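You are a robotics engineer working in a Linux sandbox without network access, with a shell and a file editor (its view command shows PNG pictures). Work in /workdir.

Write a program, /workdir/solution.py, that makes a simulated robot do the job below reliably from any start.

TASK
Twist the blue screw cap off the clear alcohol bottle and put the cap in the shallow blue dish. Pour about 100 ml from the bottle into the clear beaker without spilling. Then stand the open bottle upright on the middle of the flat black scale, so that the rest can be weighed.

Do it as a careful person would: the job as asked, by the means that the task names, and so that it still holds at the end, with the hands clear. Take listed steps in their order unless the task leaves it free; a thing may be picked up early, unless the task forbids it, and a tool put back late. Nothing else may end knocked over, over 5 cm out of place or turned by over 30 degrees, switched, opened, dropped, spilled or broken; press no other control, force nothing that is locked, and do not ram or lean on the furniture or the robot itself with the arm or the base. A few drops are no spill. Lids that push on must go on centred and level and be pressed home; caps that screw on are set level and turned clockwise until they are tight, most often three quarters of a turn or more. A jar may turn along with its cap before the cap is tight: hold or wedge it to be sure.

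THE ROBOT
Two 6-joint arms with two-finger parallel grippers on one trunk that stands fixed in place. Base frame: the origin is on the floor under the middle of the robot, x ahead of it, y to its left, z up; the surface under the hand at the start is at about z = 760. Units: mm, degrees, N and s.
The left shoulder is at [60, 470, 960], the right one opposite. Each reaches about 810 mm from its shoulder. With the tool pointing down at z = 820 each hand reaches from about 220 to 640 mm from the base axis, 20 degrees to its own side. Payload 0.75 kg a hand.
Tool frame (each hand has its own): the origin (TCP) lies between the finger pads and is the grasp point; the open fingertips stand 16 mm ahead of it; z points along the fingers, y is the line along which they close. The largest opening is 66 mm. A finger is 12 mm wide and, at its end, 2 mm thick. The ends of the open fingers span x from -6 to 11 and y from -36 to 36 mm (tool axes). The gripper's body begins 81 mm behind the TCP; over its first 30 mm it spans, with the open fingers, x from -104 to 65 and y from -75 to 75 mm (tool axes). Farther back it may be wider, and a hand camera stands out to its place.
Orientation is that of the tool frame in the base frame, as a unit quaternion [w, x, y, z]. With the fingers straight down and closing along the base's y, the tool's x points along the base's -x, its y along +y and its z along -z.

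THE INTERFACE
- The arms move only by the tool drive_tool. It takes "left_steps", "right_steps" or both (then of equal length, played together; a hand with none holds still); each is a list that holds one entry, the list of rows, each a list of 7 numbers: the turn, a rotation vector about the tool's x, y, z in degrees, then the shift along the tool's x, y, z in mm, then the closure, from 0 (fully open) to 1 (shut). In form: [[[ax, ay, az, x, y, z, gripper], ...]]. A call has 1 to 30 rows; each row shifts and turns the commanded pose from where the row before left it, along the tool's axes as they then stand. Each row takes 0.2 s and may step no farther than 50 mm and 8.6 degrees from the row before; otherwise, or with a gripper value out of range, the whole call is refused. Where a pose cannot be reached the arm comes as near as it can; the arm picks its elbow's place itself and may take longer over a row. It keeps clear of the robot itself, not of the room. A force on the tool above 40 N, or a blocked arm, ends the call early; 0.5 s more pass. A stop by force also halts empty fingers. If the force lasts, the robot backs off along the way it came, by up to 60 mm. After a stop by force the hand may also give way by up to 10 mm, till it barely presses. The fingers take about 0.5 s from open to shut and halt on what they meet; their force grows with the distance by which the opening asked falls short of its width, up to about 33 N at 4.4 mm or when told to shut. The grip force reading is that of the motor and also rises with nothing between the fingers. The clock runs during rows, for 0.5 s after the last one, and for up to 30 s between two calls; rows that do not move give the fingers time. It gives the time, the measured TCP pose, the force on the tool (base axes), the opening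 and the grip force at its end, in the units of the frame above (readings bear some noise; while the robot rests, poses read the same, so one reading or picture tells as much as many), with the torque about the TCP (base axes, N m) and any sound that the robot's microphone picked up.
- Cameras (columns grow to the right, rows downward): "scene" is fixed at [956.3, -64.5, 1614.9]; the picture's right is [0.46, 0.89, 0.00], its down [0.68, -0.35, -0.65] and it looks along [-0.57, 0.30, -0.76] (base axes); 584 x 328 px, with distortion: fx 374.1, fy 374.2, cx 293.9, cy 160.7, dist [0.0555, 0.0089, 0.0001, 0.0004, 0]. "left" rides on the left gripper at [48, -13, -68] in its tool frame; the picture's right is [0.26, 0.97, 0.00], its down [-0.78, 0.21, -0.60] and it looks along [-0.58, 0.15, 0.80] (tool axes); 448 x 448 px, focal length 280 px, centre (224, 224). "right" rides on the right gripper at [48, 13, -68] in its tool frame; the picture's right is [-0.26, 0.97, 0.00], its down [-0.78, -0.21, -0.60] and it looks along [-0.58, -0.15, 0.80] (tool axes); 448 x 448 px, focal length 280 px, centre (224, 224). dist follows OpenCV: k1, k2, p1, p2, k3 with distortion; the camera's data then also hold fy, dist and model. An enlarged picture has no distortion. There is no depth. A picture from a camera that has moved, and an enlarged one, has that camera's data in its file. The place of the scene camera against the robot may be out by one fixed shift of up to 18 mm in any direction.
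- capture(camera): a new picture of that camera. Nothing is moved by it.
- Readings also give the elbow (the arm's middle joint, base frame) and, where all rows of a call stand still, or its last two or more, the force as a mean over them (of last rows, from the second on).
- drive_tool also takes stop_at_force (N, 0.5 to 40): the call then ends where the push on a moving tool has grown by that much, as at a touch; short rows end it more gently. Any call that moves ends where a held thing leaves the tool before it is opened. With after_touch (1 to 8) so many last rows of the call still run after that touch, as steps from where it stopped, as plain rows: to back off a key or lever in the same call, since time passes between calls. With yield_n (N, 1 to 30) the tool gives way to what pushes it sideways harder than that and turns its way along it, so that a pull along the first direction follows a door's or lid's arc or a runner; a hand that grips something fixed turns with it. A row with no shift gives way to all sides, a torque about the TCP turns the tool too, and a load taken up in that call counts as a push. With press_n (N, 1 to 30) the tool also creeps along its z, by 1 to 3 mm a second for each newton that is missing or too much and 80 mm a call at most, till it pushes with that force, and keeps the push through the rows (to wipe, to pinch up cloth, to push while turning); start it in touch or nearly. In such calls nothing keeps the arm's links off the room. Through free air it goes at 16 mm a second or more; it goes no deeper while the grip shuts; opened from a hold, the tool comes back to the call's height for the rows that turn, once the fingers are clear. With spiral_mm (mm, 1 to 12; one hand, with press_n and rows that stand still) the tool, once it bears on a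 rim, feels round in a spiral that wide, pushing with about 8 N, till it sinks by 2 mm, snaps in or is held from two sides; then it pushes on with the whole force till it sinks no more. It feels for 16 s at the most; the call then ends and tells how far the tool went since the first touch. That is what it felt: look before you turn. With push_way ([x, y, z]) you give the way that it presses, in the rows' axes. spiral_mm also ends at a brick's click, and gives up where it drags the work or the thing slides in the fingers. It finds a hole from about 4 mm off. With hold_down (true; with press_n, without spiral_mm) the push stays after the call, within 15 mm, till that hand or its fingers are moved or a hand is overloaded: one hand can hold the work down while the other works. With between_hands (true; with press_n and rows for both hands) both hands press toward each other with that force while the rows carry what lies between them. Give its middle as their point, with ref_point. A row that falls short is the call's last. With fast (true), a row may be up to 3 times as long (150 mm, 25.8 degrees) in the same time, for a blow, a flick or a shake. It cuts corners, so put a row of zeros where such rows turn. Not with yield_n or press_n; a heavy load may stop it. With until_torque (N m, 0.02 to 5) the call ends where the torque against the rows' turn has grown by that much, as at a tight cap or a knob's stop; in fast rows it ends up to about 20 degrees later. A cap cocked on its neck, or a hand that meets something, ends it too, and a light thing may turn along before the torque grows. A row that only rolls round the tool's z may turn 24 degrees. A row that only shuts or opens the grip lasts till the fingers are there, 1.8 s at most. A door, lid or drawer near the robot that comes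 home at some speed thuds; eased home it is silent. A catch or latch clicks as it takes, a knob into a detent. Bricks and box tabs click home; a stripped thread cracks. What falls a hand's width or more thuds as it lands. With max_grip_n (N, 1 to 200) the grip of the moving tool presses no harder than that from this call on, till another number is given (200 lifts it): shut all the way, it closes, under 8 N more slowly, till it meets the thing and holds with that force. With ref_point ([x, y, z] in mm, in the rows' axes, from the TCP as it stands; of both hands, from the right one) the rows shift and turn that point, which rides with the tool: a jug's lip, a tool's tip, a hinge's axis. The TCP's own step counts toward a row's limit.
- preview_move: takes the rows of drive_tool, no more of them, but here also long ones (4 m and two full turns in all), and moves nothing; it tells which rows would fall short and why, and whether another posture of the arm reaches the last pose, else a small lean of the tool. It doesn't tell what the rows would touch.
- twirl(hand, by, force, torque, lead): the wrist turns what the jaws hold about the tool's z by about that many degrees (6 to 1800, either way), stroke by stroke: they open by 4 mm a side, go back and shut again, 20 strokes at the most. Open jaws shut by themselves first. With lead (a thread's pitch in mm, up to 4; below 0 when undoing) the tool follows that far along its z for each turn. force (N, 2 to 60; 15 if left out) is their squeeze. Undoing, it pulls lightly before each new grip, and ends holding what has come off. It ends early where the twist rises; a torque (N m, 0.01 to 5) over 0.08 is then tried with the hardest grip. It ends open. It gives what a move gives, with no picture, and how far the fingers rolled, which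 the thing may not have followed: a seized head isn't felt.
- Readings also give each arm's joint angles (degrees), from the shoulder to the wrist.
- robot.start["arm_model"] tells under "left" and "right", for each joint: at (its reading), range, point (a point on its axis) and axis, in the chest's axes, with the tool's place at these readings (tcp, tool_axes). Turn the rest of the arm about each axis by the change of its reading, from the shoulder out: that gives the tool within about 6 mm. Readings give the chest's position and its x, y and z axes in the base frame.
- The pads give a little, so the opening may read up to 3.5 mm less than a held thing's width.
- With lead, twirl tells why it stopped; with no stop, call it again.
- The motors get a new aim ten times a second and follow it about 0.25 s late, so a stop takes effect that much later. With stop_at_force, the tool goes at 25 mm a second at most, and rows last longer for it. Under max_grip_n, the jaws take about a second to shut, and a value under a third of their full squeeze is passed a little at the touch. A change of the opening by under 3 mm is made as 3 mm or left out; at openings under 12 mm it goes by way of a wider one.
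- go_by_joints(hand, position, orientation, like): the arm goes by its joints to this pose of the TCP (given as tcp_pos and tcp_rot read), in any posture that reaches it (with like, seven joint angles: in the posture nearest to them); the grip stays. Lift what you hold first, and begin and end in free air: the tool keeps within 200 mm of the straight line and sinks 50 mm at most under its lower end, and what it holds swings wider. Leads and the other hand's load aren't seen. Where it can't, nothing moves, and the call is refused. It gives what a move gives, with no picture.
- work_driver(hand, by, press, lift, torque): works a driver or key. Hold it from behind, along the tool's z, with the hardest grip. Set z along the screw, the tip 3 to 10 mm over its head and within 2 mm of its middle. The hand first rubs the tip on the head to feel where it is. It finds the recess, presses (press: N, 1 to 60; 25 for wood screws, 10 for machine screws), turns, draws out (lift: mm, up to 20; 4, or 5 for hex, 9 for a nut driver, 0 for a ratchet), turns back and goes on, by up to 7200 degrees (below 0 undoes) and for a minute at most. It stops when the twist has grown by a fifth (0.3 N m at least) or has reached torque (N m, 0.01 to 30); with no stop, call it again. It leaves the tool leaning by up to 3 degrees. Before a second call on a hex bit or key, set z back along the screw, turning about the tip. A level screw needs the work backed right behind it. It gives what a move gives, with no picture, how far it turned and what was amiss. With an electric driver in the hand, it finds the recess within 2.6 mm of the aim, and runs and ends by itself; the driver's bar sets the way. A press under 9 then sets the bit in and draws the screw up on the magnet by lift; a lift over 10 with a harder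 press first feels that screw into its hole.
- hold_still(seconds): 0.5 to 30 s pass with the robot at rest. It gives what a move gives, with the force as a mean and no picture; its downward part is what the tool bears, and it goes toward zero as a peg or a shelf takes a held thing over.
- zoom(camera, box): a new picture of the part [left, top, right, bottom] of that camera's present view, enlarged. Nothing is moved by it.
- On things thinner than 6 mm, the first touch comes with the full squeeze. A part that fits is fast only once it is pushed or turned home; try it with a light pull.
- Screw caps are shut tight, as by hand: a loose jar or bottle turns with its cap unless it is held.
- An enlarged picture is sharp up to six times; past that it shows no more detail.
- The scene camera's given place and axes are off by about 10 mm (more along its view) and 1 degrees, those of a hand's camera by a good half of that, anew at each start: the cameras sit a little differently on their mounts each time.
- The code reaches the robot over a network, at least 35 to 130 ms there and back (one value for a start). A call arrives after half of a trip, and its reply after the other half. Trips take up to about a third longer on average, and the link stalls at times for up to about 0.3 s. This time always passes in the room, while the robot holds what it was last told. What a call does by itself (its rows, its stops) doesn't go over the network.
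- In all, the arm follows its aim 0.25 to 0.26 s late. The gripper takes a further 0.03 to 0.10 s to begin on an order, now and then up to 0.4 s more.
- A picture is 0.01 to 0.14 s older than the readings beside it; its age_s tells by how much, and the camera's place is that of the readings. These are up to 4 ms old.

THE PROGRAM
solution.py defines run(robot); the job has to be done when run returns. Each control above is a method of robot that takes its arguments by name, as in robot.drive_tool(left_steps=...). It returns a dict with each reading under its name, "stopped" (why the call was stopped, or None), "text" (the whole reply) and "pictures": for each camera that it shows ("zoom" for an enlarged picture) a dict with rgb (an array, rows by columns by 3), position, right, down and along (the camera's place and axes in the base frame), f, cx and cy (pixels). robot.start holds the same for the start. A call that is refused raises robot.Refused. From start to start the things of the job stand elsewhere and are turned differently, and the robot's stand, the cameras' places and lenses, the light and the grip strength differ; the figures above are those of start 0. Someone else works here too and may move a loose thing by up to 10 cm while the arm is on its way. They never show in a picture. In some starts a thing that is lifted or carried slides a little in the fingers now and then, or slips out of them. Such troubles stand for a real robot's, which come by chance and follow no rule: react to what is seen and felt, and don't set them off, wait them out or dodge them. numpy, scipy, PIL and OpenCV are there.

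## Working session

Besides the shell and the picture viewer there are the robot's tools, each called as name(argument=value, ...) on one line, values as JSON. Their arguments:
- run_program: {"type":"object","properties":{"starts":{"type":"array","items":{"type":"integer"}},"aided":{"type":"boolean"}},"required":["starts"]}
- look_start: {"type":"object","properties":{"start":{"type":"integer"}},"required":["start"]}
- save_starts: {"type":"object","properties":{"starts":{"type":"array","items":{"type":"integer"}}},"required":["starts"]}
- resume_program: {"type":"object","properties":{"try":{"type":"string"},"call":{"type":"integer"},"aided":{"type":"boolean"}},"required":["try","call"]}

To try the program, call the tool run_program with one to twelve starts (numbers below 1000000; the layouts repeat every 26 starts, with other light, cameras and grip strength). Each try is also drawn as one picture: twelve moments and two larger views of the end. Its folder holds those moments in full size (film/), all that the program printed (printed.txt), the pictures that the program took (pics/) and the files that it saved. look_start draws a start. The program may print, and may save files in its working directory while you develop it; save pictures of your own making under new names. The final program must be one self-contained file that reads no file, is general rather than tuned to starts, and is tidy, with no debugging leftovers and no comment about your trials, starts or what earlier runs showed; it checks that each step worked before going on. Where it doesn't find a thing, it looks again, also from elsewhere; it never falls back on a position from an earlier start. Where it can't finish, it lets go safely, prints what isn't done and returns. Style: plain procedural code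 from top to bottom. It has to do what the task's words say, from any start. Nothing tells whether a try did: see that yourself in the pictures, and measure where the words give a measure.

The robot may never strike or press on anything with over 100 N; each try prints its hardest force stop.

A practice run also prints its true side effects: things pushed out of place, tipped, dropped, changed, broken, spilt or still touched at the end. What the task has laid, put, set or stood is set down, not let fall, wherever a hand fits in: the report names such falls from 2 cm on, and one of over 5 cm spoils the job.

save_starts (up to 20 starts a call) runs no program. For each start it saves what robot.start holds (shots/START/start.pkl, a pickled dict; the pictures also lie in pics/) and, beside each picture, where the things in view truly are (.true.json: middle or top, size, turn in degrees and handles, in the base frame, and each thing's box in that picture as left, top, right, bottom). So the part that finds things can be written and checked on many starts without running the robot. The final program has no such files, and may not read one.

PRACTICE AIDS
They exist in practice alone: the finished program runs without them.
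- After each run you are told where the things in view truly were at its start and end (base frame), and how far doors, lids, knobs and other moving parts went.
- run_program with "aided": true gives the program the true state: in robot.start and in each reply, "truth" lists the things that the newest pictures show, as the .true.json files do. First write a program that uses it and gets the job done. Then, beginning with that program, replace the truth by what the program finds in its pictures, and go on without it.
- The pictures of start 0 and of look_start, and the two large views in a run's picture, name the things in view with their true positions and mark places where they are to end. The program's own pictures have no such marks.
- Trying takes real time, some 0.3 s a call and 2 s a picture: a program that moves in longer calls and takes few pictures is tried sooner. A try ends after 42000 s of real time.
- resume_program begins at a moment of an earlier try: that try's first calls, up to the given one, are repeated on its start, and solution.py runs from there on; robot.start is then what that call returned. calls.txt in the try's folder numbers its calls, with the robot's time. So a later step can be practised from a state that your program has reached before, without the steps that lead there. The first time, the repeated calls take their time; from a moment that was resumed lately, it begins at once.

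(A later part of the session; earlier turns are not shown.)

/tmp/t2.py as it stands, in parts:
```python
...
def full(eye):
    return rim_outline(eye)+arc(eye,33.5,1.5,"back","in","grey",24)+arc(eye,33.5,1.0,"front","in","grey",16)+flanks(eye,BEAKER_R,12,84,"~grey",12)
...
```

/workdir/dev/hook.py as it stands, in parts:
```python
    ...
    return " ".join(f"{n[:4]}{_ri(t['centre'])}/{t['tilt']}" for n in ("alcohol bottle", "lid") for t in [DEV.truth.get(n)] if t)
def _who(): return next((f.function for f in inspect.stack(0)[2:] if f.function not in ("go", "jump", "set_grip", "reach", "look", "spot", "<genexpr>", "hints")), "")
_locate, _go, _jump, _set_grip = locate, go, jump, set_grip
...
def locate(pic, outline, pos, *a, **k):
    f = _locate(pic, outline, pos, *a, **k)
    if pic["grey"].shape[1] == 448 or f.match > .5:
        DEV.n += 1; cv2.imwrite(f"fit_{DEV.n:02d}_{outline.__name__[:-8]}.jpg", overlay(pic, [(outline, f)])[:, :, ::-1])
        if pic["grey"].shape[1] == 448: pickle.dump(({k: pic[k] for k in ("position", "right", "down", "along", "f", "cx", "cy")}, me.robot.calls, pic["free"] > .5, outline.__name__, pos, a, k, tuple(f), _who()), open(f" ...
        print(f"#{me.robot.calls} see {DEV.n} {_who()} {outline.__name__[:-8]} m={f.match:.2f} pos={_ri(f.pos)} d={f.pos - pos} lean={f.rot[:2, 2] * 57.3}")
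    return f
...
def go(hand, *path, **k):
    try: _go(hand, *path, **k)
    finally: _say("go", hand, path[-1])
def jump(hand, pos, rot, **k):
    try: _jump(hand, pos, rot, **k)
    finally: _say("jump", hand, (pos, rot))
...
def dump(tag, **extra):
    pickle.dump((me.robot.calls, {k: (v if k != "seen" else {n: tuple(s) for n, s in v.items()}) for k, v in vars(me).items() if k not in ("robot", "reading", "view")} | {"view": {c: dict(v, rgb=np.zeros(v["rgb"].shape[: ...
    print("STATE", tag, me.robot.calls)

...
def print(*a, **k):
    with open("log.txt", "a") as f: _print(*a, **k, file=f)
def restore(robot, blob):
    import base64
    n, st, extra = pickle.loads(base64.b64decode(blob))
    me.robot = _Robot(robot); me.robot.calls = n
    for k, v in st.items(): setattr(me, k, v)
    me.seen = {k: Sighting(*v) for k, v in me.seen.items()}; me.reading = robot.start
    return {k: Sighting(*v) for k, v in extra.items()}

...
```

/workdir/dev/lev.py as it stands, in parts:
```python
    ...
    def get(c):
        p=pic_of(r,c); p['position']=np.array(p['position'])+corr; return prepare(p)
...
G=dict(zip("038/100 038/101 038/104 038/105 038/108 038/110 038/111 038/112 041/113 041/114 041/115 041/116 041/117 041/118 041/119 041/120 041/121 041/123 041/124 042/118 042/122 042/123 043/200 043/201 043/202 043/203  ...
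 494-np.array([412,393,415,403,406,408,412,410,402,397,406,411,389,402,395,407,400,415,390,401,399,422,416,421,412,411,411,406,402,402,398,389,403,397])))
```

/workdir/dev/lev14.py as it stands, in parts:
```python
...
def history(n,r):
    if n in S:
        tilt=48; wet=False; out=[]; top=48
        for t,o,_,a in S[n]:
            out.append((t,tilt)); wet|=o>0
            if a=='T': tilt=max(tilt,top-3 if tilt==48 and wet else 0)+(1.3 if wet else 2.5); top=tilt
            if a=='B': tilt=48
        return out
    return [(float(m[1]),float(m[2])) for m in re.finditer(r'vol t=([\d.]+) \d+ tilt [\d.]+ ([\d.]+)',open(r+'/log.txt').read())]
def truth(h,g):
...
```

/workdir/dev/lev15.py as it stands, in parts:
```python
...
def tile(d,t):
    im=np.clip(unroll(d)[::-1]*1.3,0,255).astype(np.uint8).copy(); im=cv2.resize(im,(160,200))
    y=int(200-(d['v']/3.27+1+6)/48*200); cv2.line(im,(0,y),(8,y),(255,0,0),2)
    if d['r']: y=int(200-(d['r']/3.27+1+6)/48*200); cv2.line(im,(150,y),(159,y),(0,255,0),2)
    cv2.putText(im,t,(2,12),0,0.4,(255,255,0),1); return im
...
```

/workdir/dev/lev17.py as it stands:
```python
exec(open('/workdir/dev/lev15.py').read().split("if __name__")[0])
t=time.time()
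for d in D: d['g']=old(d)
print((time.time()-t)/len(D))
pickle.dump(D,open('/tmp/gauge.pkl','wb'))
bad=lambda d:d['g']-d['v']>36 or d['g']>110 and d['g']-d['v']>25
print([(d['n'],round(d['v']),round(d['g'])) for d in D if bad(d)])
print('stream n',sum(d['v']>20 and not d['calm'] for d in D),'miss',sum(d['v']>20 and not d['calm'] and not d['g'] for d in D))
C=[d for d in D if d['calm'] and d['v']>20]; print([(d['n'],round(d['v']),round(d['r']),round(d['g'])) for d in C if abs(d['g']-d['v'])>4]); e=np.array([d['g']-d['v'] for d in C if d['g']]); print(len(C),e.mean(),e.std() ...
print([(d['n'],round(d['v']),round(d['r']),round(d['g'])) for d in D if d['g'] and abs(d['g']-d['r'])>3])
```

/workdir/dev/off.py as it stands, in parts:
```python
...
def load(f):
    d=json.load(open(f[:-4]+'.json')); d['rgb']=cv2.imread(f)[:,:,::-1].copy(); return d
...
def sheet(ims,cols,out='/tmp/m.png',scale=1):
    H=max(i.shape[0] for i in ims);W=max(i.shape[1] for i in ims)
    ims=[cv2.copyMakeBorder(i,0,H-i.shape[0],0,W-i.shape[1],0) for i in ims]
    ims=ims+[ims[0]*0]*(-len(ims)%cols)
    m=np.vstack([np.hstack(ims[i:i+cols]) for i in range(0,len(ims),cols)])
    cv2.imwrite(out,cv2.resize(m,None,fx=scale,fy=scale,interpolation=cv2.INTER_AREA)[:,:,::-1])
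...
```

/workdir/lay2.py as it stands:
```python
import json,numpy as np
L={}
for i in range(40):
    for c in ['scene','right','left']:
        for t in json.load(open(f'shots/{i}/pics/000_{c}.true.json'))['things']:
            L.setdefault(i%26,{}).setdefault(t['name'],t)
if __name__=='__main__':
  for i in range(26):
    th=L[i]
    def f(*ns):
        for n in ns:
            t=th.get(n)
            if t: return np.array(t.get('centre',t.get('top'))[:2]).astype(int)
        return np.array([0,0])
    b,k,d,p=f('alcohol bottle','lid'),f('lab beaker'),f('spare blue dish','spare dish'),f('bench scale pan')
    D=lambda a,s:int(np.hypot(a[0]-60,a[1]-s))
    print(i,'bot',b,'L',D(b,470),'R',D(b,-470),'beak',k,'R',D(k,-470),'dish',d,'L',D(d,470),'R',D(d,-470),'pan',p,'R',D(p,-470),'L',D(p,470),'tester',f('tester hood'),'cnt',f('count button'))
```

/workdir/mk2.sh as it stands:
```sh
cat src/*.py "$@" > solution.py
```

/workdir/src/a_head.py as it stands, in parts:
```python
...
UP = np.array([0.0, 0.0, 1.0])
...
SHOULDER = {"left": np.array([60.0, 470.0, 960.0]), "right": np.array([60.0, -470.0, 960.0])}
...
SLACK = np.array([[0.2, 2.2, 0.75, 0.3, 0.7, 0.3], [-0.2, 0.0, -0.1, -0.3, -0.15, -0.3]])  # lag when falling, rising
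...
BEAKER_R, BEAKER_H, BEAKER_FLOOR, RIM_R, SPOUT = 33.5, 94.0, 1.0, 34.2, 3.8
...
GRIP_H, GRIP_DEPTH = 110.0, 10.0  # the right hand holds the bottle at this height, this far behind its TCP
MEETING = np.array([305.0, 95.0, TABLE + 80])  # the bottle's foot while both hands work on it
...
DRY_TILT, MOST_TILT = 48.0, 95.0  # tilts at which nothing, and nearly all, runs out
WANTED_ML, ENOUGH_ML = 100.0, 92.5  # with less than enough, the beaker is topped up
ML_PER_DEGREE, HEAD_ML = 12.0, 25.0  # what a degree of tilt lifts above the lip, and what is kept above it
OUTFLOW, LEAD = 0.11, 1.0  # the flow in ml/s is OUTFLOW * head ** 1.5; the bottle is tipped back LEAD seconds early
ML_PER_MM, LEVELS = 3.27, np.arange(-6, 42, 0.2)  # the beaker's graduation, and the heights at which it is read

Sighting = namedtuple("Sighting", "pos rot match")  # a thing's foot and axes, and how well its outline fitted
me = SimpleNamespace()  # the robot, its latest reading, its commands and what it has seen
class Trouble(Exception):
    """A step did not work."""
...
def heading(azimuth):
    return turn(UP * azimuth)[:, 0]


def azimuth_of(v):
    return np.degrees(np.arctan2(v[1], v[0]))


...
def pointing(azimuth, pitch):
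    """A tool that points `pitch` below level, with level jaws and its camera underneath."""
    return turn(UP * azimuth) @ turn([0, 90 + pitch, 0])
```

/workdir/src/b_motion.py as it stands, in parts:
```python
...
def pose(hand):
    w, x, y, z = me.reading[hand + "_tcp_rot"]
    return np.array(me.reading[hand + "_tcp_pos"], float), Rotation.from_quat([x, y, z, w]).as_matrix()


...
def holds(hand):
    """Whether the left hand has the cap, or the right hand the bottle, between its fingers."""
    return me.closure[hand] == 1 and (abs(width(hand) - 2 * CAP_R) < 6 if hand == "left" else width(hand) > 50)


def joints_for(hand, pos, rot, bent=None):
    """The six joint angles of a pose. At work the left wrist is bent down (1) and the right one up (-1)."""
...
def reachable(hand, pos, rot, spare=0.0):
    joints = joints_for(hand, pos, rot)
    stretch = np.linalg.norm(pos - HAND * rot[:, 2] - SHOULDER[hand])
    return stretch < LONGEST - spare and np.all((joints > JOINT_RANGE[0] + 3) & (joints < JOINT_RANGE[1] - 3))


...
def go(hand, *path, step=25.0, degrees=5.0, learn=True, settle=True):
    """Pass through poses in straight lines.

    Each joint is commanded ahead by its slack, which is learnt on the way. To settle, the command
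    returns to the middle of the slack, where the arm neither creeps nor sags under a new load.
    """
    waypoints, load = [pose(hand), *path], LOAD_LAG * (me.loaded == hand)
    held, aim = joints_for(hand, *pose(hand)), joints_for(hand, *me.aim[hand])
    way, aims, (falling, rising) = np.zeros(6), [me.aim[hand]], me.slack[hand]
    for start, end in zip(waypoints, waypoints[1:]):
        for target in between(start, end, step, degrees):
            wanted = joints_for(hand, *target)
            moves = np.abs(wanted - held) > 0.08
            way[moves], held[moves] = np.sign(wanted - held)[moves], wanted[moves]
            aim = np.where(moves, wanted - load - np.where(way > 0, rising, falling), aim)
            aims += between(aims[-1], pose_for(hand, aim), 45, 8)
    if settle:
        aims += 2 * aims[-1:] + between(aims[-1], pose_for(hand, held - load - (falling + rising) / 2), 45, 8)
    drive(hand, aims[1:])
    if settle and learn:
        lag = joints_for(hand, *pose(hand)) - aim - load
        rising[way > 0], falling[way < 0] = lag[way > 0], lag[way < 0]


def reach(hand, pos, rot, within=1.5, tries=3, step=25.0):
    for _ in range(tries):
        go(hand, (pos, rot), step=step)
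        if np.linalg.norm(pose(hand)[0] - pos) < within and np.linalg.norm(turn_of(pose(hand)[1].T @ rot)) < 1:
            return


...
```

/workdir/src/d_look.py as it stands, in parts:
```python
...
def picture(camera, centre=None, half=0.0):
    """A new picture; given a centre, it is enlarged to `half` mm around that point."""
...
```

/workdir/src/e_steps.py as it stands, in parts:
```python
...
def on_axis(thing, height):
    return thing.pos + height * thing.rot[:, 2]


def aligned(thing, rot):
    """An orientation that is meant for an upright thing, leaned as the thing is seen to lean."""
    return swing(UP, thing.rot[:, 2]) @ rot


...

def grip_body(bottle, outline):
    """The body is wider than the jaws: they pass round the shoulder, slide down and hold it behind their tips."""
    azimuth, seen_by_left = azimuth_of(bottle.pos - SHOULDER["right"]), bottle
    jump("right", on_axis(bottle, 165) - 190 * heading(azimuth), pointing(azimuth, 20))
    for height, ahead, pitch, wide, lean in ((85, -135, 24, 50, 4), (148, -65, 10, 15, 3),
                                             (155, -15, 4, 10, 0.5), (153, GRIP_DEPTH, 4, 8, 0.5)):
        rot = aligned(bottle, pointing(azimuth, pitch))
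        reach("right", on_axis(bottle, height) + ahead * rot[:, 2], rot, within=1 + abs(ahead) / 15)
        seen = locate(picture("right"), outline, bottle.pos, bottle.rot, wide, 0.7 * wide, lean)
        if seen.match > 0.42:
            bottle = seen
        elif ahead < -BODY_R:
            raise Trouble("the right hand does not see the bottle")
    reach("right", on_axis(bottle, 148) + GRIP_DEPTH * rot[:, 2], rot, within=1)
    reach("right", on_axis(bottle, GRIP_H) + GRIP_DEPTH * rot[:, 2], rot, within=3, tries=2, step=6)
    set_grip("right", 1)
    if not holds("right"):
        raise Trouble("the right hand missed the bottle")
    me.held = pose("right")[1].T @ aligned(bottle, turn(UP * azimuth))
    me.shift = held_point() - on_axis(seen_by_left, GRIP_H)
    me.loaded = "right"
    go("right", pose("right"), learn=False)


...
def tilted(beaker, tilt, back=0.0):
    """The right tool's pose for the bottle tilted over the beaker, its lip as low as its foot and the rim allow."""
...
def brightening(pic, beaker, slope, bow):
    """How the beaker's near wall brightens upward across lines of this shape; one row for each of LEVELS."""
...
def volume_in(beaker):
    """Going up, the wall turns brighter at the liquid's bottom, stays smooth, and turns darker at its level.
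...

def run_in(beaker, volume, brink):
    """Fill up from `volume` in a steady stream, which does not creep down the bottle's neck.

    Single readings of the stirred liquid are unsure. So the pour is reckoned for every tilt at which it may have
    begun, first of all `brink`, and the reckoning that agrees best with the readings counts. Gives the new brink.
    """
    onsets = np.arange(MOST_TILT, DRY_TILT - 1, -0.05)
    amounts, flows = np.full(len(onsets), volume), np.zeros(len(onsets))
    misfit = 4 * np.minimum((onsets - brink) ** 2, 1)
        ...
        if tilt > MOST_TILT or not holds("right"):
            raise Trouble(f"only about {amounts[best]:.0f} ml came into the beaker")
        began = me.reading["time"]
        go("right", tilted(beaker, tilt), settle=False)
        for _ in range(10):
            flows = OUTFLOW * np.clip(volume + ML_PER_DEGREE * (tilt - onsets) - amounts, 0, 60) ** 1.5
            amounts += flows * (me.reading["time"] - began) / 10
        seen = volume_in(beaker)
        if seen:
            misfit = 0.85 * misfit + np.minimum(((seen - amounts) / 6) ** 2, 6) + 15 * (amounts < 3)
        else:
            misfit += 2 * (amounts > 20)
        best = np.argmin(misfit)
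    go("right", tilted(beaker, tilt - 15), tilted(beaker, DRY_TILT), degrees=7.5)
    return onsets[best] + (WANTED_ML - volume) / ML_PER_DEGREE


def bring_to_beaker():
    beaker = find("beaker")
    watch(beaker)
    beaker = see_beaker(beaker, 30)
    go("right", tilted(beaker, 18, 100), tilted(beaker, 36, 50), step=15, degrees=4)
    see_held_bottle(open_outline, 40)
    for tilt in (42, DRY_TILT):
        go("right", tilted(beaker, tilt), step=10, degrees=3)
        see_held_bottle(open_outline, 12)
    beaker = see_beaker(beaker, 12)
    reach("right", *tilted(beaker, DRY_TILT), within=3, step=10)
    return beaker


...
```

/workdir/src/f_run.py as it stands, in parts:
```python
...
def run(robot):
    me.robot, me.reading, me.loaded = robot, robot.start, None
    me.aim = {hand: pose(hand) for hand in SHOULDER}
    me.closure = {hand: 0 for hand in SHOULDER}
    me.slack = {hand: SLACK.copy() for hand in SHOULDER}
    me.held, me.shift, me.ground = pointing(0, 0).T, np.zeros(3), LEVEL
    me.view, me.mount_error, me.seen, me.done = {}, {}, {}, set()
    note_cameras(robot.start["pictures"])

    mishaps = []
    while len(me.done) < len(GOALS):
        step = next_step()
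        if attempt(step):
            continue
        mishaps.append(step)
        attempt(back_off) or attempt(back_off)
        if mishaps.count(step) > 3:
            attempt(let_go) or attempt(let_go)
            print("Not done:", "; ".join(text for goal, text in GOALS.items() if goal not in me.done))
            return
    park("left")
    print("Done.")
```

```bash
cd /workdir; cat > dev/lev18.py <<'E'
exec(open('/workdir/dev/lev15.py').read().split("if __name__")[0])
def parts(d):
    pic,beaker=d['pic'],Sighting(*d['b'])
    lines = [brightening(pic, beaker, slope, bow) for slope in np.linspace(-1.5, 1.5, 13) for bow in (0, 0.3, 0.6, 0.9)]
    low, high = np.percentile(lines, (30, 70), axis=2)
    brighter, darker = low.max(0), -high.min(0)
    bottom = LEVELS[np.argmax(brighter * np.exp(-((LEVELS - BEAKER_FLOOR) / 2) ** 2))]
    first = np.argmax((darker > 1) & (LEVELS > 5)); i=first + np.argmax(darker[first:first + 6])
    return bottom,LEVELS[i],darker[i],np.abs(brightening(pic, beaker, 0, 0.3))
R=[d for d in D if d['r']]
for d in R: d['p']=parts(d)
pickle.dump([{k:v for k,v in d.items() if k!='pic'} for d in R],open('/tmp/parts.pkl','wb'))
M=[d for d in R if not d['g'] and abs(d['r']-d['v'])<15 and d['v']>30]
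for d in M: print(d['n'],round(d['v']),round(d['r']),d['calm'],np.round(d['p'][:3],1))
sheet([tile(d,f"{d['n']} {d['v']:.0f} {d['r']:.0f} {'C'*d['calm']}") for d in M[:27]],9)
E
python3 dev/lev18.py
```

```text
038/105 48 48 False [ 0.6 15.4  7.5]
041/117 62 75 False [ 0.2 23.2  2.3]
041/118 90 99 False [ 0.2 30.4  1.2]
041/119 91 100 False [-1.  29.8  1.3]
041/121 30 44 False [-0.8 12.8  1.1]
042/118 68 78 False [ 0.6 24.4  1.9]
042/118 75 77 False [ 0.2 23.6  6.6]
042/118 86 82 False [ 0.6 25.6  5.7]
042/118 91 95 False [ 1.  30.2  5.1]
042/123 69 83 False [ 1.4 26.8  1.8]
043/200 51 58 False [ 0.8 18.4  2.2]
043/211 51 58 False [ 0.6 18.4  3.5]
043/211 55 60 False [ 0.8 19.   5.3]
043/211 62 60 False [ 0.6 19.   4.1]
043/211 73 66 False [ 0.2 20.4  5.7]
043/211 86 73 False [ 0.2 22.6  2.5]
043/211 95 93 False [ 0.2 28.6  4.1]
043/211 97 99 True [ 0.  30.2  2.9]
046/216 72 82 False [-0.6 24.4  1.2]
046/217 86 84 False [ 1.6 27.2  3.2]
047/220 95 101 False [ 0.  31.   1.7]
047/222 76 67 False [ 0.6 21.   1.5]Traceback (most recent call last):
  File "/workdir/dev/lev18.py", line 15, in <module>
    sheet([tile(d,f"{d['n']} {d['v']:.0f} {d['r']:.0f} {'C'*d['calm']}") for d in M[:27]],9)
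                                                        ~~~^~~~~~~~~~
TypeError: can't multiply sequence by non-int of type 'numpy.bool'
```

View /tmp/m.png

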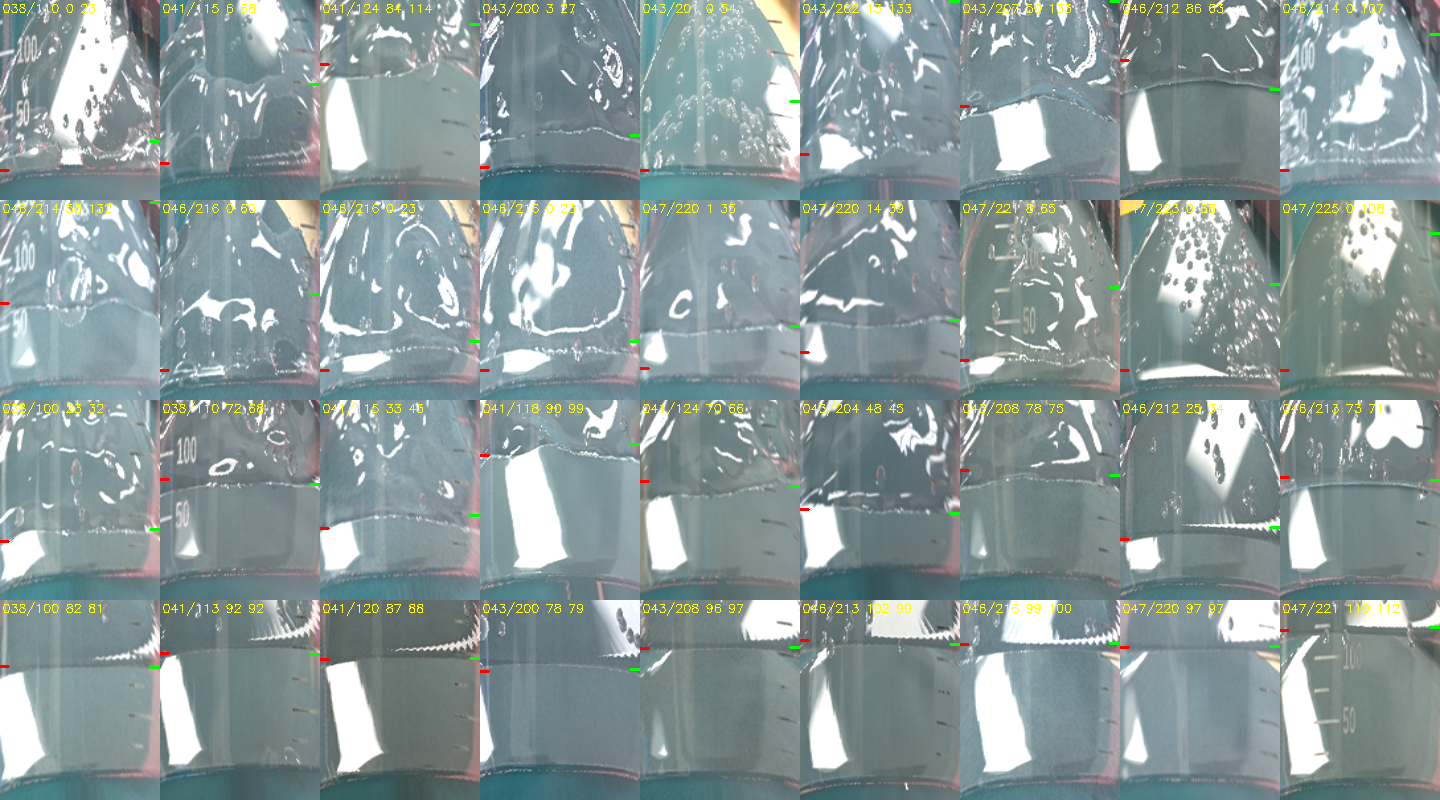

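```bash
cd /workdir; python3 - <<'E'
import pickle,numpy as np
R=pickle.load(open('/tmp/parts.pkl','rb')); LEVELS=np.arange(-6,42,0.2)
bad=lambda d:d['r']-d['v']>36 or d['r']>110 and d['r']-d['v']>25
for q in (50,60,70):
  for m in (1.0,1.5,2):
    for d in R:
        b,l,k,c=d['p']; band=c[(LEVELS>b+m)&(LEVELS<l-m)]
        d['q']=k/np.percentile(band,q) if l>b+5 else np.nan
    B=np.sort([d['q'] for d in R if bad(d) and d['q']==d['q']])[::-1]
    T=np.array([d['q'] for d in R if not bad(d) and d['q']==d['q'] and d['r']>25]); C=np.sort([d['q'] for d in R if not bad(d) and d['calm'] and d['v']>20])
    print(q,m,'bad',B[:7].round(1),'true pct',np.percentile(T,[0,1,2,5,10,50]).round(1),'calm',C[:4].round(1))
for d in R:
    b,l,k,c=d['p']; d['q']=k/np.median(c[(LEVELS>b+1.5)&(LEVELS<l-1.5)]) if l>b+5 else 99
print([(d['n'],round(d['v']),round(d['r']),round(float(d['q']),1)) for d in R if d['q']<9 and not bad(d)])
E
```

```text
50 1.0 bad [18.7  6.9  6.4  5.4  5.4  4.9  4. ] true pct [ 2.3  4.   5.2  8.2 11.1 27.6] calm [ 8.   8.   9.7 10.2]
50 1.5 bad [19.7  7.3  6.6  5.9  5.6  4.9  4.2] true pct [ 2.2  4.2  5.6  8.7 12.1 28.9] calm [ 8.1  8.2  9.8 10.3]
50 2 bad [20.3  7.5  6.8  6.2  5.9  5.   4.3] true pct [ 2.4  4.5  5.9  9.3 12.6 29.7] calm [ 8.2  8.3  9.9 10.5]
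60 1.0 bad [10.8  4.6  4.4  3.7  3.7  3.4  2.6] true pct [ 1.4  2.7  3.7  6.1  8.1 20.7] calm [6.2 6.2 7.6 8.1]
60 1.5 bad [11.8  4.8  4.6  4.1  4.   3.4  2.6] true pct [ 1.5  2.9  4.1  6.3  9.  21.7] calm [6.3 6.3 7.8 8.2]
60 2 bad [12.5  5.   4.7  4.4  4.2  3.4  2.6] true pct [ 1.4  3.1  4.5  6.7  9.5 22.4] calm [6.3 6.4 7.9 8.3]
70 1.0 bad [5.  2.9 2.6 2.5 2.2 2.1 1.5] true pct [ 0.7  1.6  2.   3.7  5.7 15.1] calm [4.7 4.7 5.6 6.1]
70 1.5 bad [5.4 3.  2.8 2.8 2.5 2.1 1.5] true pct [ 0.7  1.7  2.8  4.3  6.4 16.1] calm [4.8 4.8 5.9 6.2]
70 2 bad [5.8 3.1 3.  2.9 2.7 2.1 1.5] true pct [ 0.7  1.8  2.9  4.7  6.6 16.6] calm [4.8 4.9 6.3 6.3]
[('038/100', 13, 29, 7.6), ('038/101', 12, 18, 2.4), ('038/105', 7, 19, 0.8), ('038/108', 15, 28, 8.0), ('038/110', 0, 23, 1.4), ('038/110', 12, 31, 8.4), ('041/117', 70, 60, 9.0), ('041/118', 15, 22, 4.2), ('041/119', 11, 16, 0.4), ('041/119', 91, 100, 7.3), ('041/121', 30, 44, 5.6), ('041/123', 4, 21, 1.2), ('041/124', 15, 19, 2.5), ('042/118', 79, 86, 8.7), ('043/200', 0, 24, 7.2), ('043/200', 3, 27, 6.7), ('043/201', 9, 30, 8.6), ('043/202', 34, 41, 4.9), ('043/206', 37, 36, 6.1), ('043/206', 62, 59, 6.1), ('043/207', 9, 20, 5.1), ('043/207', 14, 24, 5.7), ('043/207', 25, 31, 5.0), ('043/209', 0, 17, 0.4), ('043/209', 8, 22, 1.1), ('043/210', 23, 21, 3.8), ('046/212', 0, 20, 4.0), ('046/212', 23, 41, 2.9), ('046/212', 24, 21, 3.3), ('046/213', 19, 20, 7.3), ('046/214', 13, 29, 3.7), ('046/214', 17, 33, 3.6), ('046/214', 19, 26, 5.5), ('046/214', 53, 58, 8.6), ('046/214', 87, 88, 7.6), ('046/214', 88, 88, 8.0), ('046/216', 0, 18, 2.1), ('046/216', 0, 23, 8.3), ('046/216', 72, 82, 5.4), ('046/216', 99, 99, 8.1), ('046/216', 99, 100, 8.2), ('046/219', 12, 20, 4.9), ('047/221', 2, 20, 1.5), ('047/221', 16, 43, 2.9), ('047/221', 27, 28,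 2.9), ('047/222', 12, 29, 8.5), ('047/225', 2, 19, 0.6), ('047/226', 1, 29, 2.2), ('047/226', 12, 23, 5.5), ('047/226', 20, 33, 5.1), ('047/226', 68, 60, 7.5), ('047/227', 4, 20, 1.3), ('047/227', 17, 20, 8.1), ('047/227', 38, 37, 8.0)]
```

```bash
cd /workdir; python3 - <<'E'
p='src/e_steps.py'; s=open(p).read()
a=s.index("    first = np.argmax((darker > 1)"); b=s.index("def run_in(")
s=s[:a]+'''    first = np.argmax((darker > 1) & (LEVELS > 5))
    line = first + np.argmax(darker[first:first + 6])
    if LEVELS[line] < bottom + 5:
        return 0.0
    below = brightening(pic, beaker, 0, 0.3)[(LEVELS > bottom + 1.5) & (LEVELS < LEVELS[line] - 1.5)]
    return ML_PER_MM * (LEVELS[line] - bottom) if darker[line] > 3.3 * np.percentile(np.abs(below), 70) else 0.0


def calm_volume(beaker):
    readings = []
    for _ in range(3):
        me.reading = me.robot.hold_still(seconds=1)
        readings.append(volume_in(beaker))
    if np.median(readings) == 0 and me.levels_seen > 3:
        raise Trouble("the level in the beaker is no longer to be seen")
    return np.median(readings)


'''+s[b:]
s=s.replace("        if seen:\n            misfit","        if seen:\n            me.levels_seen += 1\n            misfit")
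open(p,'w').write(s)
p='src/f_run.py'; s=open(p).read()
s=s.replace("    me.view, me.mount_error, me.seen, me.done = {}, {}, {}, set()\n","    me.view, me.mount_error, me.seen, me.done, me.levels_seen = {}, {}, {}, set(), 0\n"); open(p,'w').write(s)
p='src/b_motion.py'; s=open(p).read()
s=s.replace('''    if settle and learn:
        lag = joints_for(hand, *pose(hand)) - aim - load
        rising''','''    lag = joints_for(hand, *pose(hand)) - aim - load
    if settle and learn and np.abs(lag - SLACK.mean(0)).max() < 2.6:  # more is a touch or a flipped wrist, not slack
        rising'''); open(p,'w').write(s)
p='dev/hook.py'; s=open(p).read()
s=s.replace("    for k, v in st.items(): setattr","    me.levels_seen = 0\n    for k, v in st.items(): setattr"); open(p,'w').write(s)
E
python3 dev/lev17.py
cat > dev/lev19.py <<'E'
src=open('/workdir/dev/lev14.py').read(); exec(src[:src.index("D=[]")])
D=pickle.load(open('/tmp/gauge.pkl','rb')); out={}
for n,g in G.items():
    if n in ('038/104','043/203','047/225') or n[:3] in('046','042'): continue
    r='runs/'+n.replace('/','_start'); h=history(n,r)
    if n[:3]=='047': h=[(float(m[1]),float(m[2])) for m in re.finditer(r'vol t=([\d.]+) \d+ tilt ([\d.]+)',open(r+'/log.txt').read())]
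    rd={d['i']:d['g'] for d in D if d['n']==n}
    s=[(t,a,rd.get(i,0)) for i,(t,a) in enumerate(h)]
    last=max(i for i,x in enumerate(s) if x[1]>50); first=next(i for i,x in enumerate(s) if x[1]>50)
    out[n]=(s[first:last+1],g)
    print(n,g,' '.join(f"{a-s[last][1]:.1f}:{v:.0f}" for t,a,v in s[first:last+1][-12:]))
pickle.dump(out,open('/tmp/series2.pkl','wb'))
E
python3 dev/lev19.py
```

```text
0.06646354005794332
[('041/124', 84, 114)]
stream n 512 miss 60
[('042/118', 93, 86, 86), ('042/122', 95, 101, 101), ('046/212', 110, 105, 105), ('047/221', 36, 41, 41), ('047/221', 36, 41, 41)]
73 0.4974432107275592 1.9350169400818054
[('041/121', 38, 0, 35)]
038/100 82 -11.5:0 -9.0:0 -6.5:0 -6.5:0 -5.2:27 -3.9:32 -3.9:45 -2.6:52 -1.3:60 0.0:68 0.0:78 0.0:0
038/101 101 -11.5:0 -9.0:0 -6.5:0 -6.5:33 -5.2:34 -3.9:43 -2.6:44 -2.6:61 -2.6:0 -1.3:0 0.0:86 0.0:105
038/105 91 -11.5:0 -9.0:0 -6.5:0 -6.5:21 -5.2:29 -3.9:40 -2.6:48 -1.3:55 -1.3:73 -1.3:78 0.0:86 0.0:96
038/108 88 -14.0:0 -11.5:0 -9.0:0 -6.5:0 -6.5:27 -6.5:0 -5.2:31 -3.9:35 -2.6:40 -1.3:62 0.0:71 0.0:87
038/110 86 -7.8:0 -7.8:0 -6.5:0 -5.2:0 -3.9:29 -2.6:41 -2.6:0 -1.3:52 0.0:68 0.0:0 0.0:93 0.0:86
038/111 82 -14.0:0 -11.5:0 -9.0:0 -6.5:18 -6.5:0 -5.2:27 -3.9:33 -2.6:0 -1.3:51 -1.3:75 -1.3:0 0.0:81
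038/112 84 -12.8:0 -10.3:0 -7.8:0 -7.8:26 -6.5:0 -5.2:33 -3.9:43 -2.6:46 -2.6:61 -2.6:71 -1.3:67 0.0:77
041/113 92 -15.2:0 -12.7:0 -10.2:0 -7.7:0 -5.2:0 -5.2:31 -3.9:41 -2.6:48 -2.6:56 -1.3:67 0.0:78 0.0:94
041/114 97 -14.0:0 -11.5:0 -9.0:0 -6.5:0 -6.5:31 -5.2:44 -5.2:0 -5.2:56 -3.9:47 -2.6:63 -1.3:76 0.0:88
041/115 88 -13.9:0 -11.4:0 -8.9:0 -6.4:0 -3.9:24 -3.9:43 -3.9:34 -2.6:50 -1.3:57 0.0:66 0.0:81 0.0:86
041/116 83 -13.9:0 -11.4:0 -8.9:0 -6.4:0 -3.9:18 -3.9:39 -2.6:41 -1.3:49 0.0:57 0.0:81 0.0:82 0.0:85
041/117 105 -7.8:0 -7.8:0 -6.5:27 -6.5:37 -5.2:39 -3.9:47 -3.9:0 -3.9:75 -2.6:60 -1.3:72 0.0:84 0.0:101
041/118 92 -15.1:0 -12.6:0 -10.1:0 -7.6:0 -5.1:0 -2.6:0 -2.6:49 -1.3:57 0.0:62 0.0:81 0.0:86 0.0:99
041/119 99 -11.5:0 -9.0:0 -6.5:0 -6.5:29 -5.2:0 -3.9:39 -2.6:49 -1.3:60 -1.3:80 -1.3:87 0.0:101 0.0:102
041/120 87 -13.9:0 -11.4:0 -8.9:0 -6.4:0 -3.9:26 -3.9:43 -3.9:52 -3.9:0 -2.6:55 -1.3:56 0.0:65 0.0:87
041/121 94 -12.7:0 -10.2:0 -7.7:0 -5.2:0 -5.2:34 -5.2:0 -3.9:35 -2.6:48 -1.3:51 0.0:64 0.0:0 0.0:100
041/123 79 -18.9:0 -16.4:0 -13.9:0 -11.4:0 -8.9:0 -6.4:0 -3.9:23 -3.9:31 -2.6:50 -1.3:45 0.0:63 0.0:77
041/124 104 -11.5:0 -9.0:0 -6.5:0 -6.5:27 -5.2:33 -3.9:0 -2.6:59 -2.6:66 -2.6:67 -1.3:114 0.0:90 0.0:103
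043/200 78 -15.3:0 -12.8:0 -10.3:0 -7.8:0 -7.8:0 -6.5:27 -5.2:41 -3.9:0 -2.6:0 -1.3:58 0.0:0 0.0:84
043/201 73 -14.0:0 -11.5:0 -9.0:0 -6.5:0 -6.5:27 -5.2:0 -5.2:0 -3.9:0 -2.6:50 -1.3:0 0.0:0 0.0:69
043/202 82 -12.7:0 -10.2:0 -7.7:0 -5.2:0 -5.2:35 -5.2:0 -3.9:0 -2.6:50 -1.3:65 -1.3:68 -1.3:69 0.0:0
043/204 83 -11.5:0 -9.0:0 -6.5:26 -6.5:25 -6.5:36 -5.2:40 -3.9:37 -2.6:45 -2.6:61 -2.6:58 -1.3:69 0.0:75
043/205 88 -15.2:0 -12.7:0 -10.2:0 -7.7:0 -5.2:0 -5.2:29 -3.9:33 -2.6:44 -1.3:54 0.0:69 0.0:82 0.0:94
043/206 92 -12.7:0 -10.2:0 -7.7:0 -5.2:0 -5.2:29 -5.2:33 -3.9:36 -2.6:51 -1.3:59 0.0:65 0.0:0 0.0:82
043/207 92 -11.5:0 -9.0:0 -6.5:0 -6.5:0 -6.5:35 -5.2:0 -3.9:43 -2.6:0 -2.6:61 -1.3:63 0.0:75 0.0:85
043/208 96 -14.0:0 -11.5:0 -9.0:0 -6.5:0 -6.5:0 -6.5:0 -6.5:46 -5.2:41 -3.9:0 -2.6:63 -1.3:75 0.0:95
043/209 105 -12.7:0 -10.2:0 -7.7:0 -5.2:31 -5.2:40 -3.9:55 -2.6:61 -2.6:71 -2.6:75 -1.3:77 0.0:90 0.0:103
043/210 91 -13.9:0 -11.4:0 -8.9:0 -6.4:0 -3.9:0 -3.9:33 -2.6:39 -1.3:47 0.0:58 0.0:78 0.0:87 0.0:92
043/211 97 -13.9:0 -11.4:0 -8.9:0 -6.4:0 -3.9:25 -3.9:48 -3.9:58 -3.9:60 -2.6:60 -1.3:66 0.0:73 0.0:93
047/220 97 -9.4:0 -8.2:35 -7.4:37 -6.5:39 -5.7:0 -4.8:0 -3.9:57 -3.0:66 -2.1:0 -1.2:73 -0.3:84 0.0:101
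047/221 110 -6.3:29 -32.7:41 -32.7:36 -32.7:41 -5.8:39 -4.6:44 -3.7:52 -2.9:58 -2.0:62 -1.2:78 -0.4:94 0.0:98
047/222 107 -8.6:0 -7.4:0 -6.8:26 -5.9:32 -5.2:44 -4.3:42 -3.5:52 -2.6:55 -1.9:67 -1.0:77 -0.2:91 0.0:103
047/223 92 -8.1:0 -7.3:0 -6.6:0 -5.8:41 -4.9:0 -4.2:46 -3.4:49 -2.6:56 -1.8:0 -1.0:71 -0.3:85 0.0:92
047/224 99 -8.2:0 -7.5:19 -6.7:0 -5.9:35 -5.1:0 -4.3:43 -3.5:50 -2.7:61 -1.9:67 -1.1:77 -0.4:86 0.0:99
047/226 98 -8.6:0 -8.0:24 -7.2:0 -6.4:0 -5.5:0 -4.8:0 -4.0:48 -3.2:50 -2.4:60 -1.5:75 -0.8:80 0.0:92
047/227 103 -8.0:0 -7.2:22 -6.5:20 -5.7:27 -4.8:37 -4.1:41 -3.3:52 -2.4:60 -1.7:78 -0.8:79 -0.1:93 0.0:101
```

```bash
cd /workdir; cat > dev/lev20.py <<'E'
import pickle, numpy as np, itertools
D=pickle.load(open('/tmp/series2.pkl','rb'))
def est(out,k0,k1,c,p,forget,sd=6,cap=6,zero=2,trace=False):
    T=np.arange(40,100,.5); F=np.cumsum(np.minimum(k0/np.cos(np.radians(T))**2,k1))*.5
    air=np.arange(400,0,-.5); V=0*air; M=0*air; t0=out[0][0]; tr=[]
    for t,tilt,r in out:
        for _ in range(10):
            Q=10*(np.clip(np.interp(tilt,T,F)-air-V,0,60)/c)**p; V=V+Q*min(t-t0,2)/10
        t0=t
        if r: M=forget*M+np.minimum(((r-V)/sd)**2,cap)+15*(V<3)
        else: M=M+zero*(V>25)
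        b=np.argmin(M); tr.append(V[b])
    return (V[b],Q[b],tr)
res=[]
for P in itertools.product((.6,.8,1.,1.3,9),(10,12,14),(12,20,30),(1,1.5),(.85,.7,.5)):
    R=np.array([(g,)+est(o,*P)[:2] for n,(o,g) in D.items()]); e=R[:,0]-R[:,1]-.4*R[:,2]
    res.append((e.std(),e.mean(),np.abs(e-e.mean()).max(),e[-7:].mean(),e[-7:].std(),*P))
np.set_printoptions(suppress=True,linewidth=150)
for r in sorted(res)[:16]: print(np.round(r,2))
print([np.round(r,2) for r in sorted(res) if r[5]==9][:3]); print([np.round(r,2) for r in res if r[5:]==(9,12,20,1.5,.85)])
P=sorted(res)[0][5:]
for n,(o,g) in list(D.items())[-9:]:
    v,q,tr=est(o,*P); print(n,g,round(q,1),' '.join(f"{a[2]:.0f}>{x:.0f}" for a,x in zip(o,tr) if x>0 or a[2]>0))
E
python3 dev/lev20.py
```

```text
[ 3.36 -0.21  8.89  2.26  4.19  9.   12.   20.    1.    0.85]
[ 3.36 -0.05  8.89  2.28  4.25  1.3  12.   20.    1.    0.85]
[ 3.38  1.05  8.86  3.03  4.03  1.3  12.   20.    1.5   0.7 ]
[ 3.4   0.5   7.62  1.83  3.86  0.6  14.   20.    1.    0.5 ]
[ 3.42  0.9   8.02  2.74  4.    1.3  12.   20.    1.5   0.85]
[ 3.45 -1.2   8.49  0.63  3.67  0.8  14.   20.    1.    0.7 ]
[ 3.45 -0.79  7.9   0.78  3.63  0.8  14.   20.    1.    0.5 ]
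[ 3.47  0.31  7.27  1.8   3.82  0.6  14.   30.    1.5   0.5 ]
[ 3.52 -1.41  8.69  0.58  3.75  1.   14.   20.    1.    0.5 ]
[ 3.52 -1.9   8.78 -0.01  3.55  0.8  14.   20.    1.    0.85]
[ 3.54 -0.98  8.31  0.7   3.82  0.8  14.   30.    1.5   0.5 ]
[ 3.55  1.09  8.19  2.33  4.2   0.6  14.   20.    1.    0.7 ]
[ 3.55 -1.    8.59  0.86  3.87  1.   14.   20.    1.5   0.7 ]
[ 3.56  0.74  8.5   2.64  4.12  9.   12.   20.    1.5   0.85]
[ 3.56  0.65  8.3   2.17  3.82  0.6  14.   20.    1.5   0.5 ]
[ 3.56 -1.66  8.06  0.34  3.92  0.8  14.   30.    1.5   0.7 ]
[array([ 3.36, -0.21,  8.89,  2.26,  4.19,  9.  , 12.  , 20.  ,  1.  ,  0.85]), array([ 3.56,  0.74,  8.5 ,  2.64,  4.12,  9.  , 12.  , 20.  ,  1.5 ,  0.85]), array([ 3.58,  0.99,  8.75,  2.93,  4.03,  9.  , 12.  , 20.  ,  1.5 ,  0.7 ])]
[array([ 3.56,  0.74,  8.5 ,  2.64,  4.12,  9.  , 12.  , 20.  ,  1.5 ,  0.85])]
043/210 91 2.0 0>1 33>33 39>41 47>51 58>62 78>74 87>81 92>86
043/211 97 6.3 0>1 25>25 48>45 58>55 60>60 60>65 66>73 73>82 93>93
047/220 97 5.2 35>35 37>41 39>46 0>57 0>68 57>78 66>70 0>81 73>83 84>90 101>98
047/221 110 6.1 0>0 0>4 29>29 41>32 36>32 41>37 39>45 44>52 52>59 58>66 62>70 78>79 94>90 98>99
047/222 107 5.1 26>26 32>33 44>43 42>50 52>57 55>63 67>71 77>80 91>90 103>99
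047/223 92 6.0 41>34 0>43 46>51 49>56 56>59 0>68 71>76 85>85 92>92
047/224 99 6.4 19>19 0>25 35>34 0>43 43>48 50>55 61>63 67>71 77>80 86>88 99>96
047/226 98 7.6 24>24 0>25 0>34 0>43 0>53 48>42 50>52 60>61 75>71 80>80 92>90
047/227 103 5.4 22>22 20>24 27>30 37>38 41>45 52>55 60>63 78>73 79>81 93>92 101>98
```

```bash
cd /workdir; cat > /tmp/t.py <<'E'
exec(open('/workdir/dev/off.py').read())
for foot in (MEETING,np.array([400,60,760.]),np.array([370,-70,778.])):
  az=azimuth_of(foot-SHOULDER['right']); print(foot)
  for h,d,p,a in ((165,190,20,0),(85,135,24,0),(60,160,32,0),(70,160,30,-12),(70,160,30,12),(75,170,24,0),(75,170,24,-15),(75,170,24,15),(148,65,10,0)):
    rot=pointing(az+a,p); pos=foot+UP*h-d*rot[:,2]; print((h,d,p,a),pos.round(),joints_for('right',pos,rot),reachable('right',pos,rot))
E
python3 /tmp/t.py; grep -h 'go run_in' runs/047_start22[1-7]/log.txt | sed 's/.*miss=\[\(.*\)\] \([0-9.]*\) F.*/\1 \2/' | python3 -c "
import sys,numpy as np
A=np.array([l.split() for l in sys.stdin],float); print(len(A)); print(np.percentile(A,[0,1,50,99,100],axis=0)); print(np.sort(np.linalg.norm(A[:,:3],axis=1))[-10:])"; grep -n "go run_in" runs/047_start225/log.txt | tail -3
```

```text
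[305.  95. 840.]
(165, 190, 20, 0) [ 234.  -69. 1070.] [ 66.6 -15.4 130.4   0.   -5.   -0. ] True
(85, 135, 24, 0) [256. -18. 980.] [ 66.6   4.1 126.1  -0.  -16.2  -0. ] True
(60, 160, 32, 0) [251. -29. 985.] [ 66.6   0.6 123.6   0.   -2.2  -0. ] True
(70, 160, 30, -12) [225. -18. 990.] [ 78.3   1.9 122.2  85.1 -20.5 -72.4] True
(70, 160, 30, 12) [278. -41. 990.] [ 54.8   1.9 122.2 -85.1 -20.5  72.4] True
(75, 170, 24, 0) [243. -47. 984.] [ 66.6  -1.6 132.4  -0.  -16.8  -0. ] True
(75, 170, 24, -15) [208. -27. 984.] [ 83.4   2.4 127.4  69.1 -31.  -51.8] True
(75, 170, 24, 15) [282. -59. 984.] [ 49.8   2.4 127.4 -69.1 -31.   51.8] True
(148, 65, 10, 0) [280.  36. 999.] [ 66.6  14.5 117.7   0.  -32.2  -0. ] True
[400.  60. 760.]
(165, 190, 20, 0) [304. -90. 990.] [ 57.3  -3.  135.9  -0.  -22.9   0. ] True
(85, 135, 24, 0) [333. -44. 900.] [ 57.3  18.3 126.4  -0.  -30.7   0. ] True
(60, 160, 32, 0) [327. -54. 905.] [ 57.3  13.6 125.5  -0.  -17.2   0. ] True
(70, 160, 30, -12) [303. -39. 910.] [ 68.6  14.6 124.1  52.  -25.7 -36.9] True
(70, 160, 30, 12) [351. -70. 910.] [ 46.   14.6 124.1 -52.  -25.7  36.9] True
(75, 170, 24, 0) [316. -71. 904.] [ 57.3  13.7 133.4  -0.  -33.1   0. ] True
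(75, 170, 24, -15) [285. -45. 904.] [ 73.4  16.6 128.2  49.4 -38.4 -28.6] True
(75, 170, 24, 15) [353. -88. 904.] [ 41.2  16.6 128.2 -49.4 -38.4  28.6] True
(148, 65, 10, 0) [365.   6. 919.] [ 57.3  28.  116.2  -0.  -44.1   0. ] True
[370. -70. 778.]
(165, 190, 20, 0) [ 261. -211. 1008.] [ 52.2 -31.7 156.3  -0.  -14.6   0. ] True
(85, 135, 24, 0) [ 294. -167.  918.] [ 52.2  -1.  151.9  -0.  -36.8   0. ] True
(60, 160, 32, 0) [ 287. -177.  923.] [ 52.2  -8.1 150.2  -0.  -20.1   0. ] True
(70, 160, 30, -12) [ 264. -159.  928.] [ 70.1  -6.1 148.2  56.4 -31.1 -36.2] True
(70, 160, 30, 12) [ 310. -195.  928.] [ 34.4  -6.1 148.2 -56.4 -31.1  36.2] True
(75, 170, 24, 0) [ 275. -193.  922.] [ 52.2  -7.2 157.9  -0.  -36.7   0. ] True
(75, 170, 24, -15) [ 246. -164.  922.] [ 78.1  -2.2 151.8  57.  -45.5 -27.7] True
(75, 170, 24, 15) [ 310. -213.  922.] [ 26.3  -2.2 151.8 -57.  -45.5  27.7] True
(148, 65, 10, 0) [ 331. -121.  937.] [ 52.2  11.2 143.4  -0.  -54.5   0. ] True
223
[[-2.    -2.    -4.     0.1  ]
 [-1.    -1.    -3.     0.1  ]
 [ 0.     0.     0.     0.4  ]
 [ 3.     2.     3.     0.878]
 [ 3.     2.     3.     1.   ]]
[3.60555128 3.60555128 3.74165739 3.74165739 3.74165739 3.74165739
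 3.74165739 4.35889894 4.35889894 4.58257569]
150:#160 go run_in t=192 r [ 452 -104  863] miss=[1 1 3] 0.5 F=[-13  -7   2] w=60.2 
152:#162 go run_in t=193 r [ 451 -104  860] miss=[1 1 2] 0.3 F=[-10  -4   2] w=60.2 
154:#164 go run_in t=195 r [ 462 -108  882] miss=[ 1 -1 -3] 0.5 F=[ 6  2 -2] w=60.2 
```

```bash
cd /workdir; python3 - <<'E'
p='src/e_steps.py'; s=open(p).read()
a=s.index("def grip_body("); b=s.index('''    reach("right", on_axis(bottle, 148) + GRIP_DEPTH''')
s=s[:a]+'''def see_from_right(bottle, outline, azimuth, stations, wide, lean):
    """Look from one station (height, distance, pitch) after the other until the bottle shows; else give None."""
    for height, distance, pitch in stations:
        rot = aligned(bottle, pointing(azimuth, pitch))
        reach("right", on_axis(bottle, height) - distance * rot[:, 2], rot, within=1 + abs(distance) / 15)
        seen = locate(picture("right"), outline, bottle.pos, bottle.rot, wide, 0.7 * wide, lean)
        if seen.match > 0.42:
            return seen
    return None


def grip_body(bottle, outline):
    """The body is wider than the jaws: they pass round the shoulder, slide down and hold it behind their tips."""
    azimuth, seen_by_left = azimuth_of(bottle.pos - SHOULDER["right"]), bottle
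    jump("right", on_axis(bottle, 165) - 190 * heading(azimuth), pointing(azimuth, 20))
    for stations, wide, lean in (([(85, 135, 24), (75, 170, 24), (70, 145, 28), (105, 125, 18)], 50, 4),
                                 ([(148, 65, 10), (135, 80, 14)], 15, 3)):
        bottle = see_from_right(bottle, outline, azimuth, stations, wide, lean)
        if not bottle:
            raise Trouble("the right hand does not see the bottle")
    for station, wide in (((155, 15, 4), 10), ((153, -GRIP_DEPTH, 4), 8)):
        rot = aligned(bottle, pointing(azimuth, 4))
        bottle = see_from_right(bottle, outline, azimuth, [station], wide, 0.5) or bottle
'''+s[b:]
a=s.index("def run_in("); b=s.index("def bring_to_beaker():")
s=s[:a]+'''def tip_to(beaker, tilt):
    pos, rot = tilted(beaker, tilt)
    go("right", (pos, rot), step=15, degrees=4, settle=False)
    if not holds("right") or np.linalg.norm(pose("right")[0] - pos) > 8:
        raise Trouble("the bottle's lip is not over the beaker")


def run_in(beaker, volume, brink):
    """Fill up from `volume` in a steady stream, which does not creep down the bottle's neck.

    Single readings of the stirred liquid are unsure. So the pour is reckoned for every tilt at which it may have
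    begun, first of all `brink`, and the reckoning that agrees best with the readings counts. Gives the new brink.
    """
    onsets = np.arange(MOST_TILT, DRY_TILT - 1, -0.05)
    amounts, heads = np.full(len(onsets), volume), ML_PER_DEGREE * (brink - onsets)
    misfit = 4 * np.minimum((onsets - brink) ** 2, 1)
    tilt, best = brink, np.argmin(misfit)
    tip_to(beaker, tilt)
    while amounts[best] + AFTER_RUN * heads[best] < WANTED_ML:
        head = min(HEAD_ML, WANTED_ML + HEAD_ML / 3 - amounts[best])
        more, began = np.clip((head - heads[best]) / ML_PER_DEGREE, 0, 1.2), me.reading["time"]
        tilt, heads = tilt + more, heads + ML_PER_DEGREE * more
        if tilt > MOST_TILT:
            raise Trouble(f"only about {amounts[best]:.0f} ml came into the beaker")
        tip_to(beaker, tilt)
        drained = np.maximum(heads, 0) * (1 - np.exp((began - me.reading["time"]) / DRAIN_TIME))
        amounts, heads = amounts + drained, heads - drained
        seen = volume_in(beaker)
        if seen:
            me.levels_seen += 1
            misfit = 0.85 * misfit + np.minimum(((seen - amounts) / 6) ** 2, 6) + 15 * (amounts < 3)
        else:
            misfit += 2 * (amounts > 25)
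        best = np.argmin(misfit)
    go("right", tilted(beaker, tilt - 15), tilted(beaker, DRY_TILT), degrees=7.5)
    return tilt - 1


'''+s[b:]
open(p,'w').write(s)
p='src/a_head.py'; s=open(p).read()
a=s.index("OUTFLOW, LEAD"); b=s.index("ML_PER_MM, LEVELS")
s=s[:a]+'''DRAIN_TIME, AFTER_RUN = 2.0, 0.55  # the seconds this head takes to drain, and its share that runs before a stop acts
'''+s[b:]
open(p,'w').write(s)
E
sed -i 's/"spot", "<genexpr>"/"spot", "see_from_right", "tip_to", "<genexpr>"/' dev/hook.py; sed -n '/^def grip_body/,/^def hand_over/p' src/e_steps.py; awk 'length>120' src/*.py; sh mk2.sh dev/hook.py; python3 -c "import solution"
```

```text
def grip_body(bottle, outline):
    """The body is wider than the jaws: they pass round the shoulder, slide down and hold it behind their tips."""
    azimuth, seen_by_left = azimuth_of(bottle.pos - SHOULDER["right"]), bottle
    jump("right", on_axis(bottle, 165) - 190 * heading(azimuth), pointing(azimuth, 20))
    for stations, wide, lean in (([(85, 135, 24), (75, 170, 24), (70, 145, 28), (105, 125, 18)], 50, 4),
                                 ([(148, 65, 10), (135, 80, 14)], 15, 3)):
        bottle = see_from_right(bottle, outline, azimuth, stations, wide, lean)
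        if not bottle:
            raise Trouble("the right hand does not see the bottle")
    for station, wide in (((155, 15, 4), 10), ((153, -GRIP_DEPTH, 4), 8)):
        rot = aligned(bottle, pointing(azimuth, 4))
        bottle = see_from_right(bottle, outline, azimuth, [station], wide, 0.5) or bottle
    reach("right", on_axis(bottle, 148) + GRIP_DEPTH * rot[:, 2], rot, within=1)
    reach("right", on_axis(bottle, GRIP_H) + GRIP_DEPTH * rot[:, 2], rot, within=3, tries=2, step=6)
    set_grip("right", 1)
    if not holds("right"):
        raise Trouble("the right hand missed the bottle")
    me.held = pose("right")[1].T @ aligned(bottle, turn(UP * azimuth))
    me.shift = held_point() - on_axis(seen_by_left, GRIP_H)
    me.loaded = "right"
    go("right", pose("right"), learn=False)


def hand_over():
```

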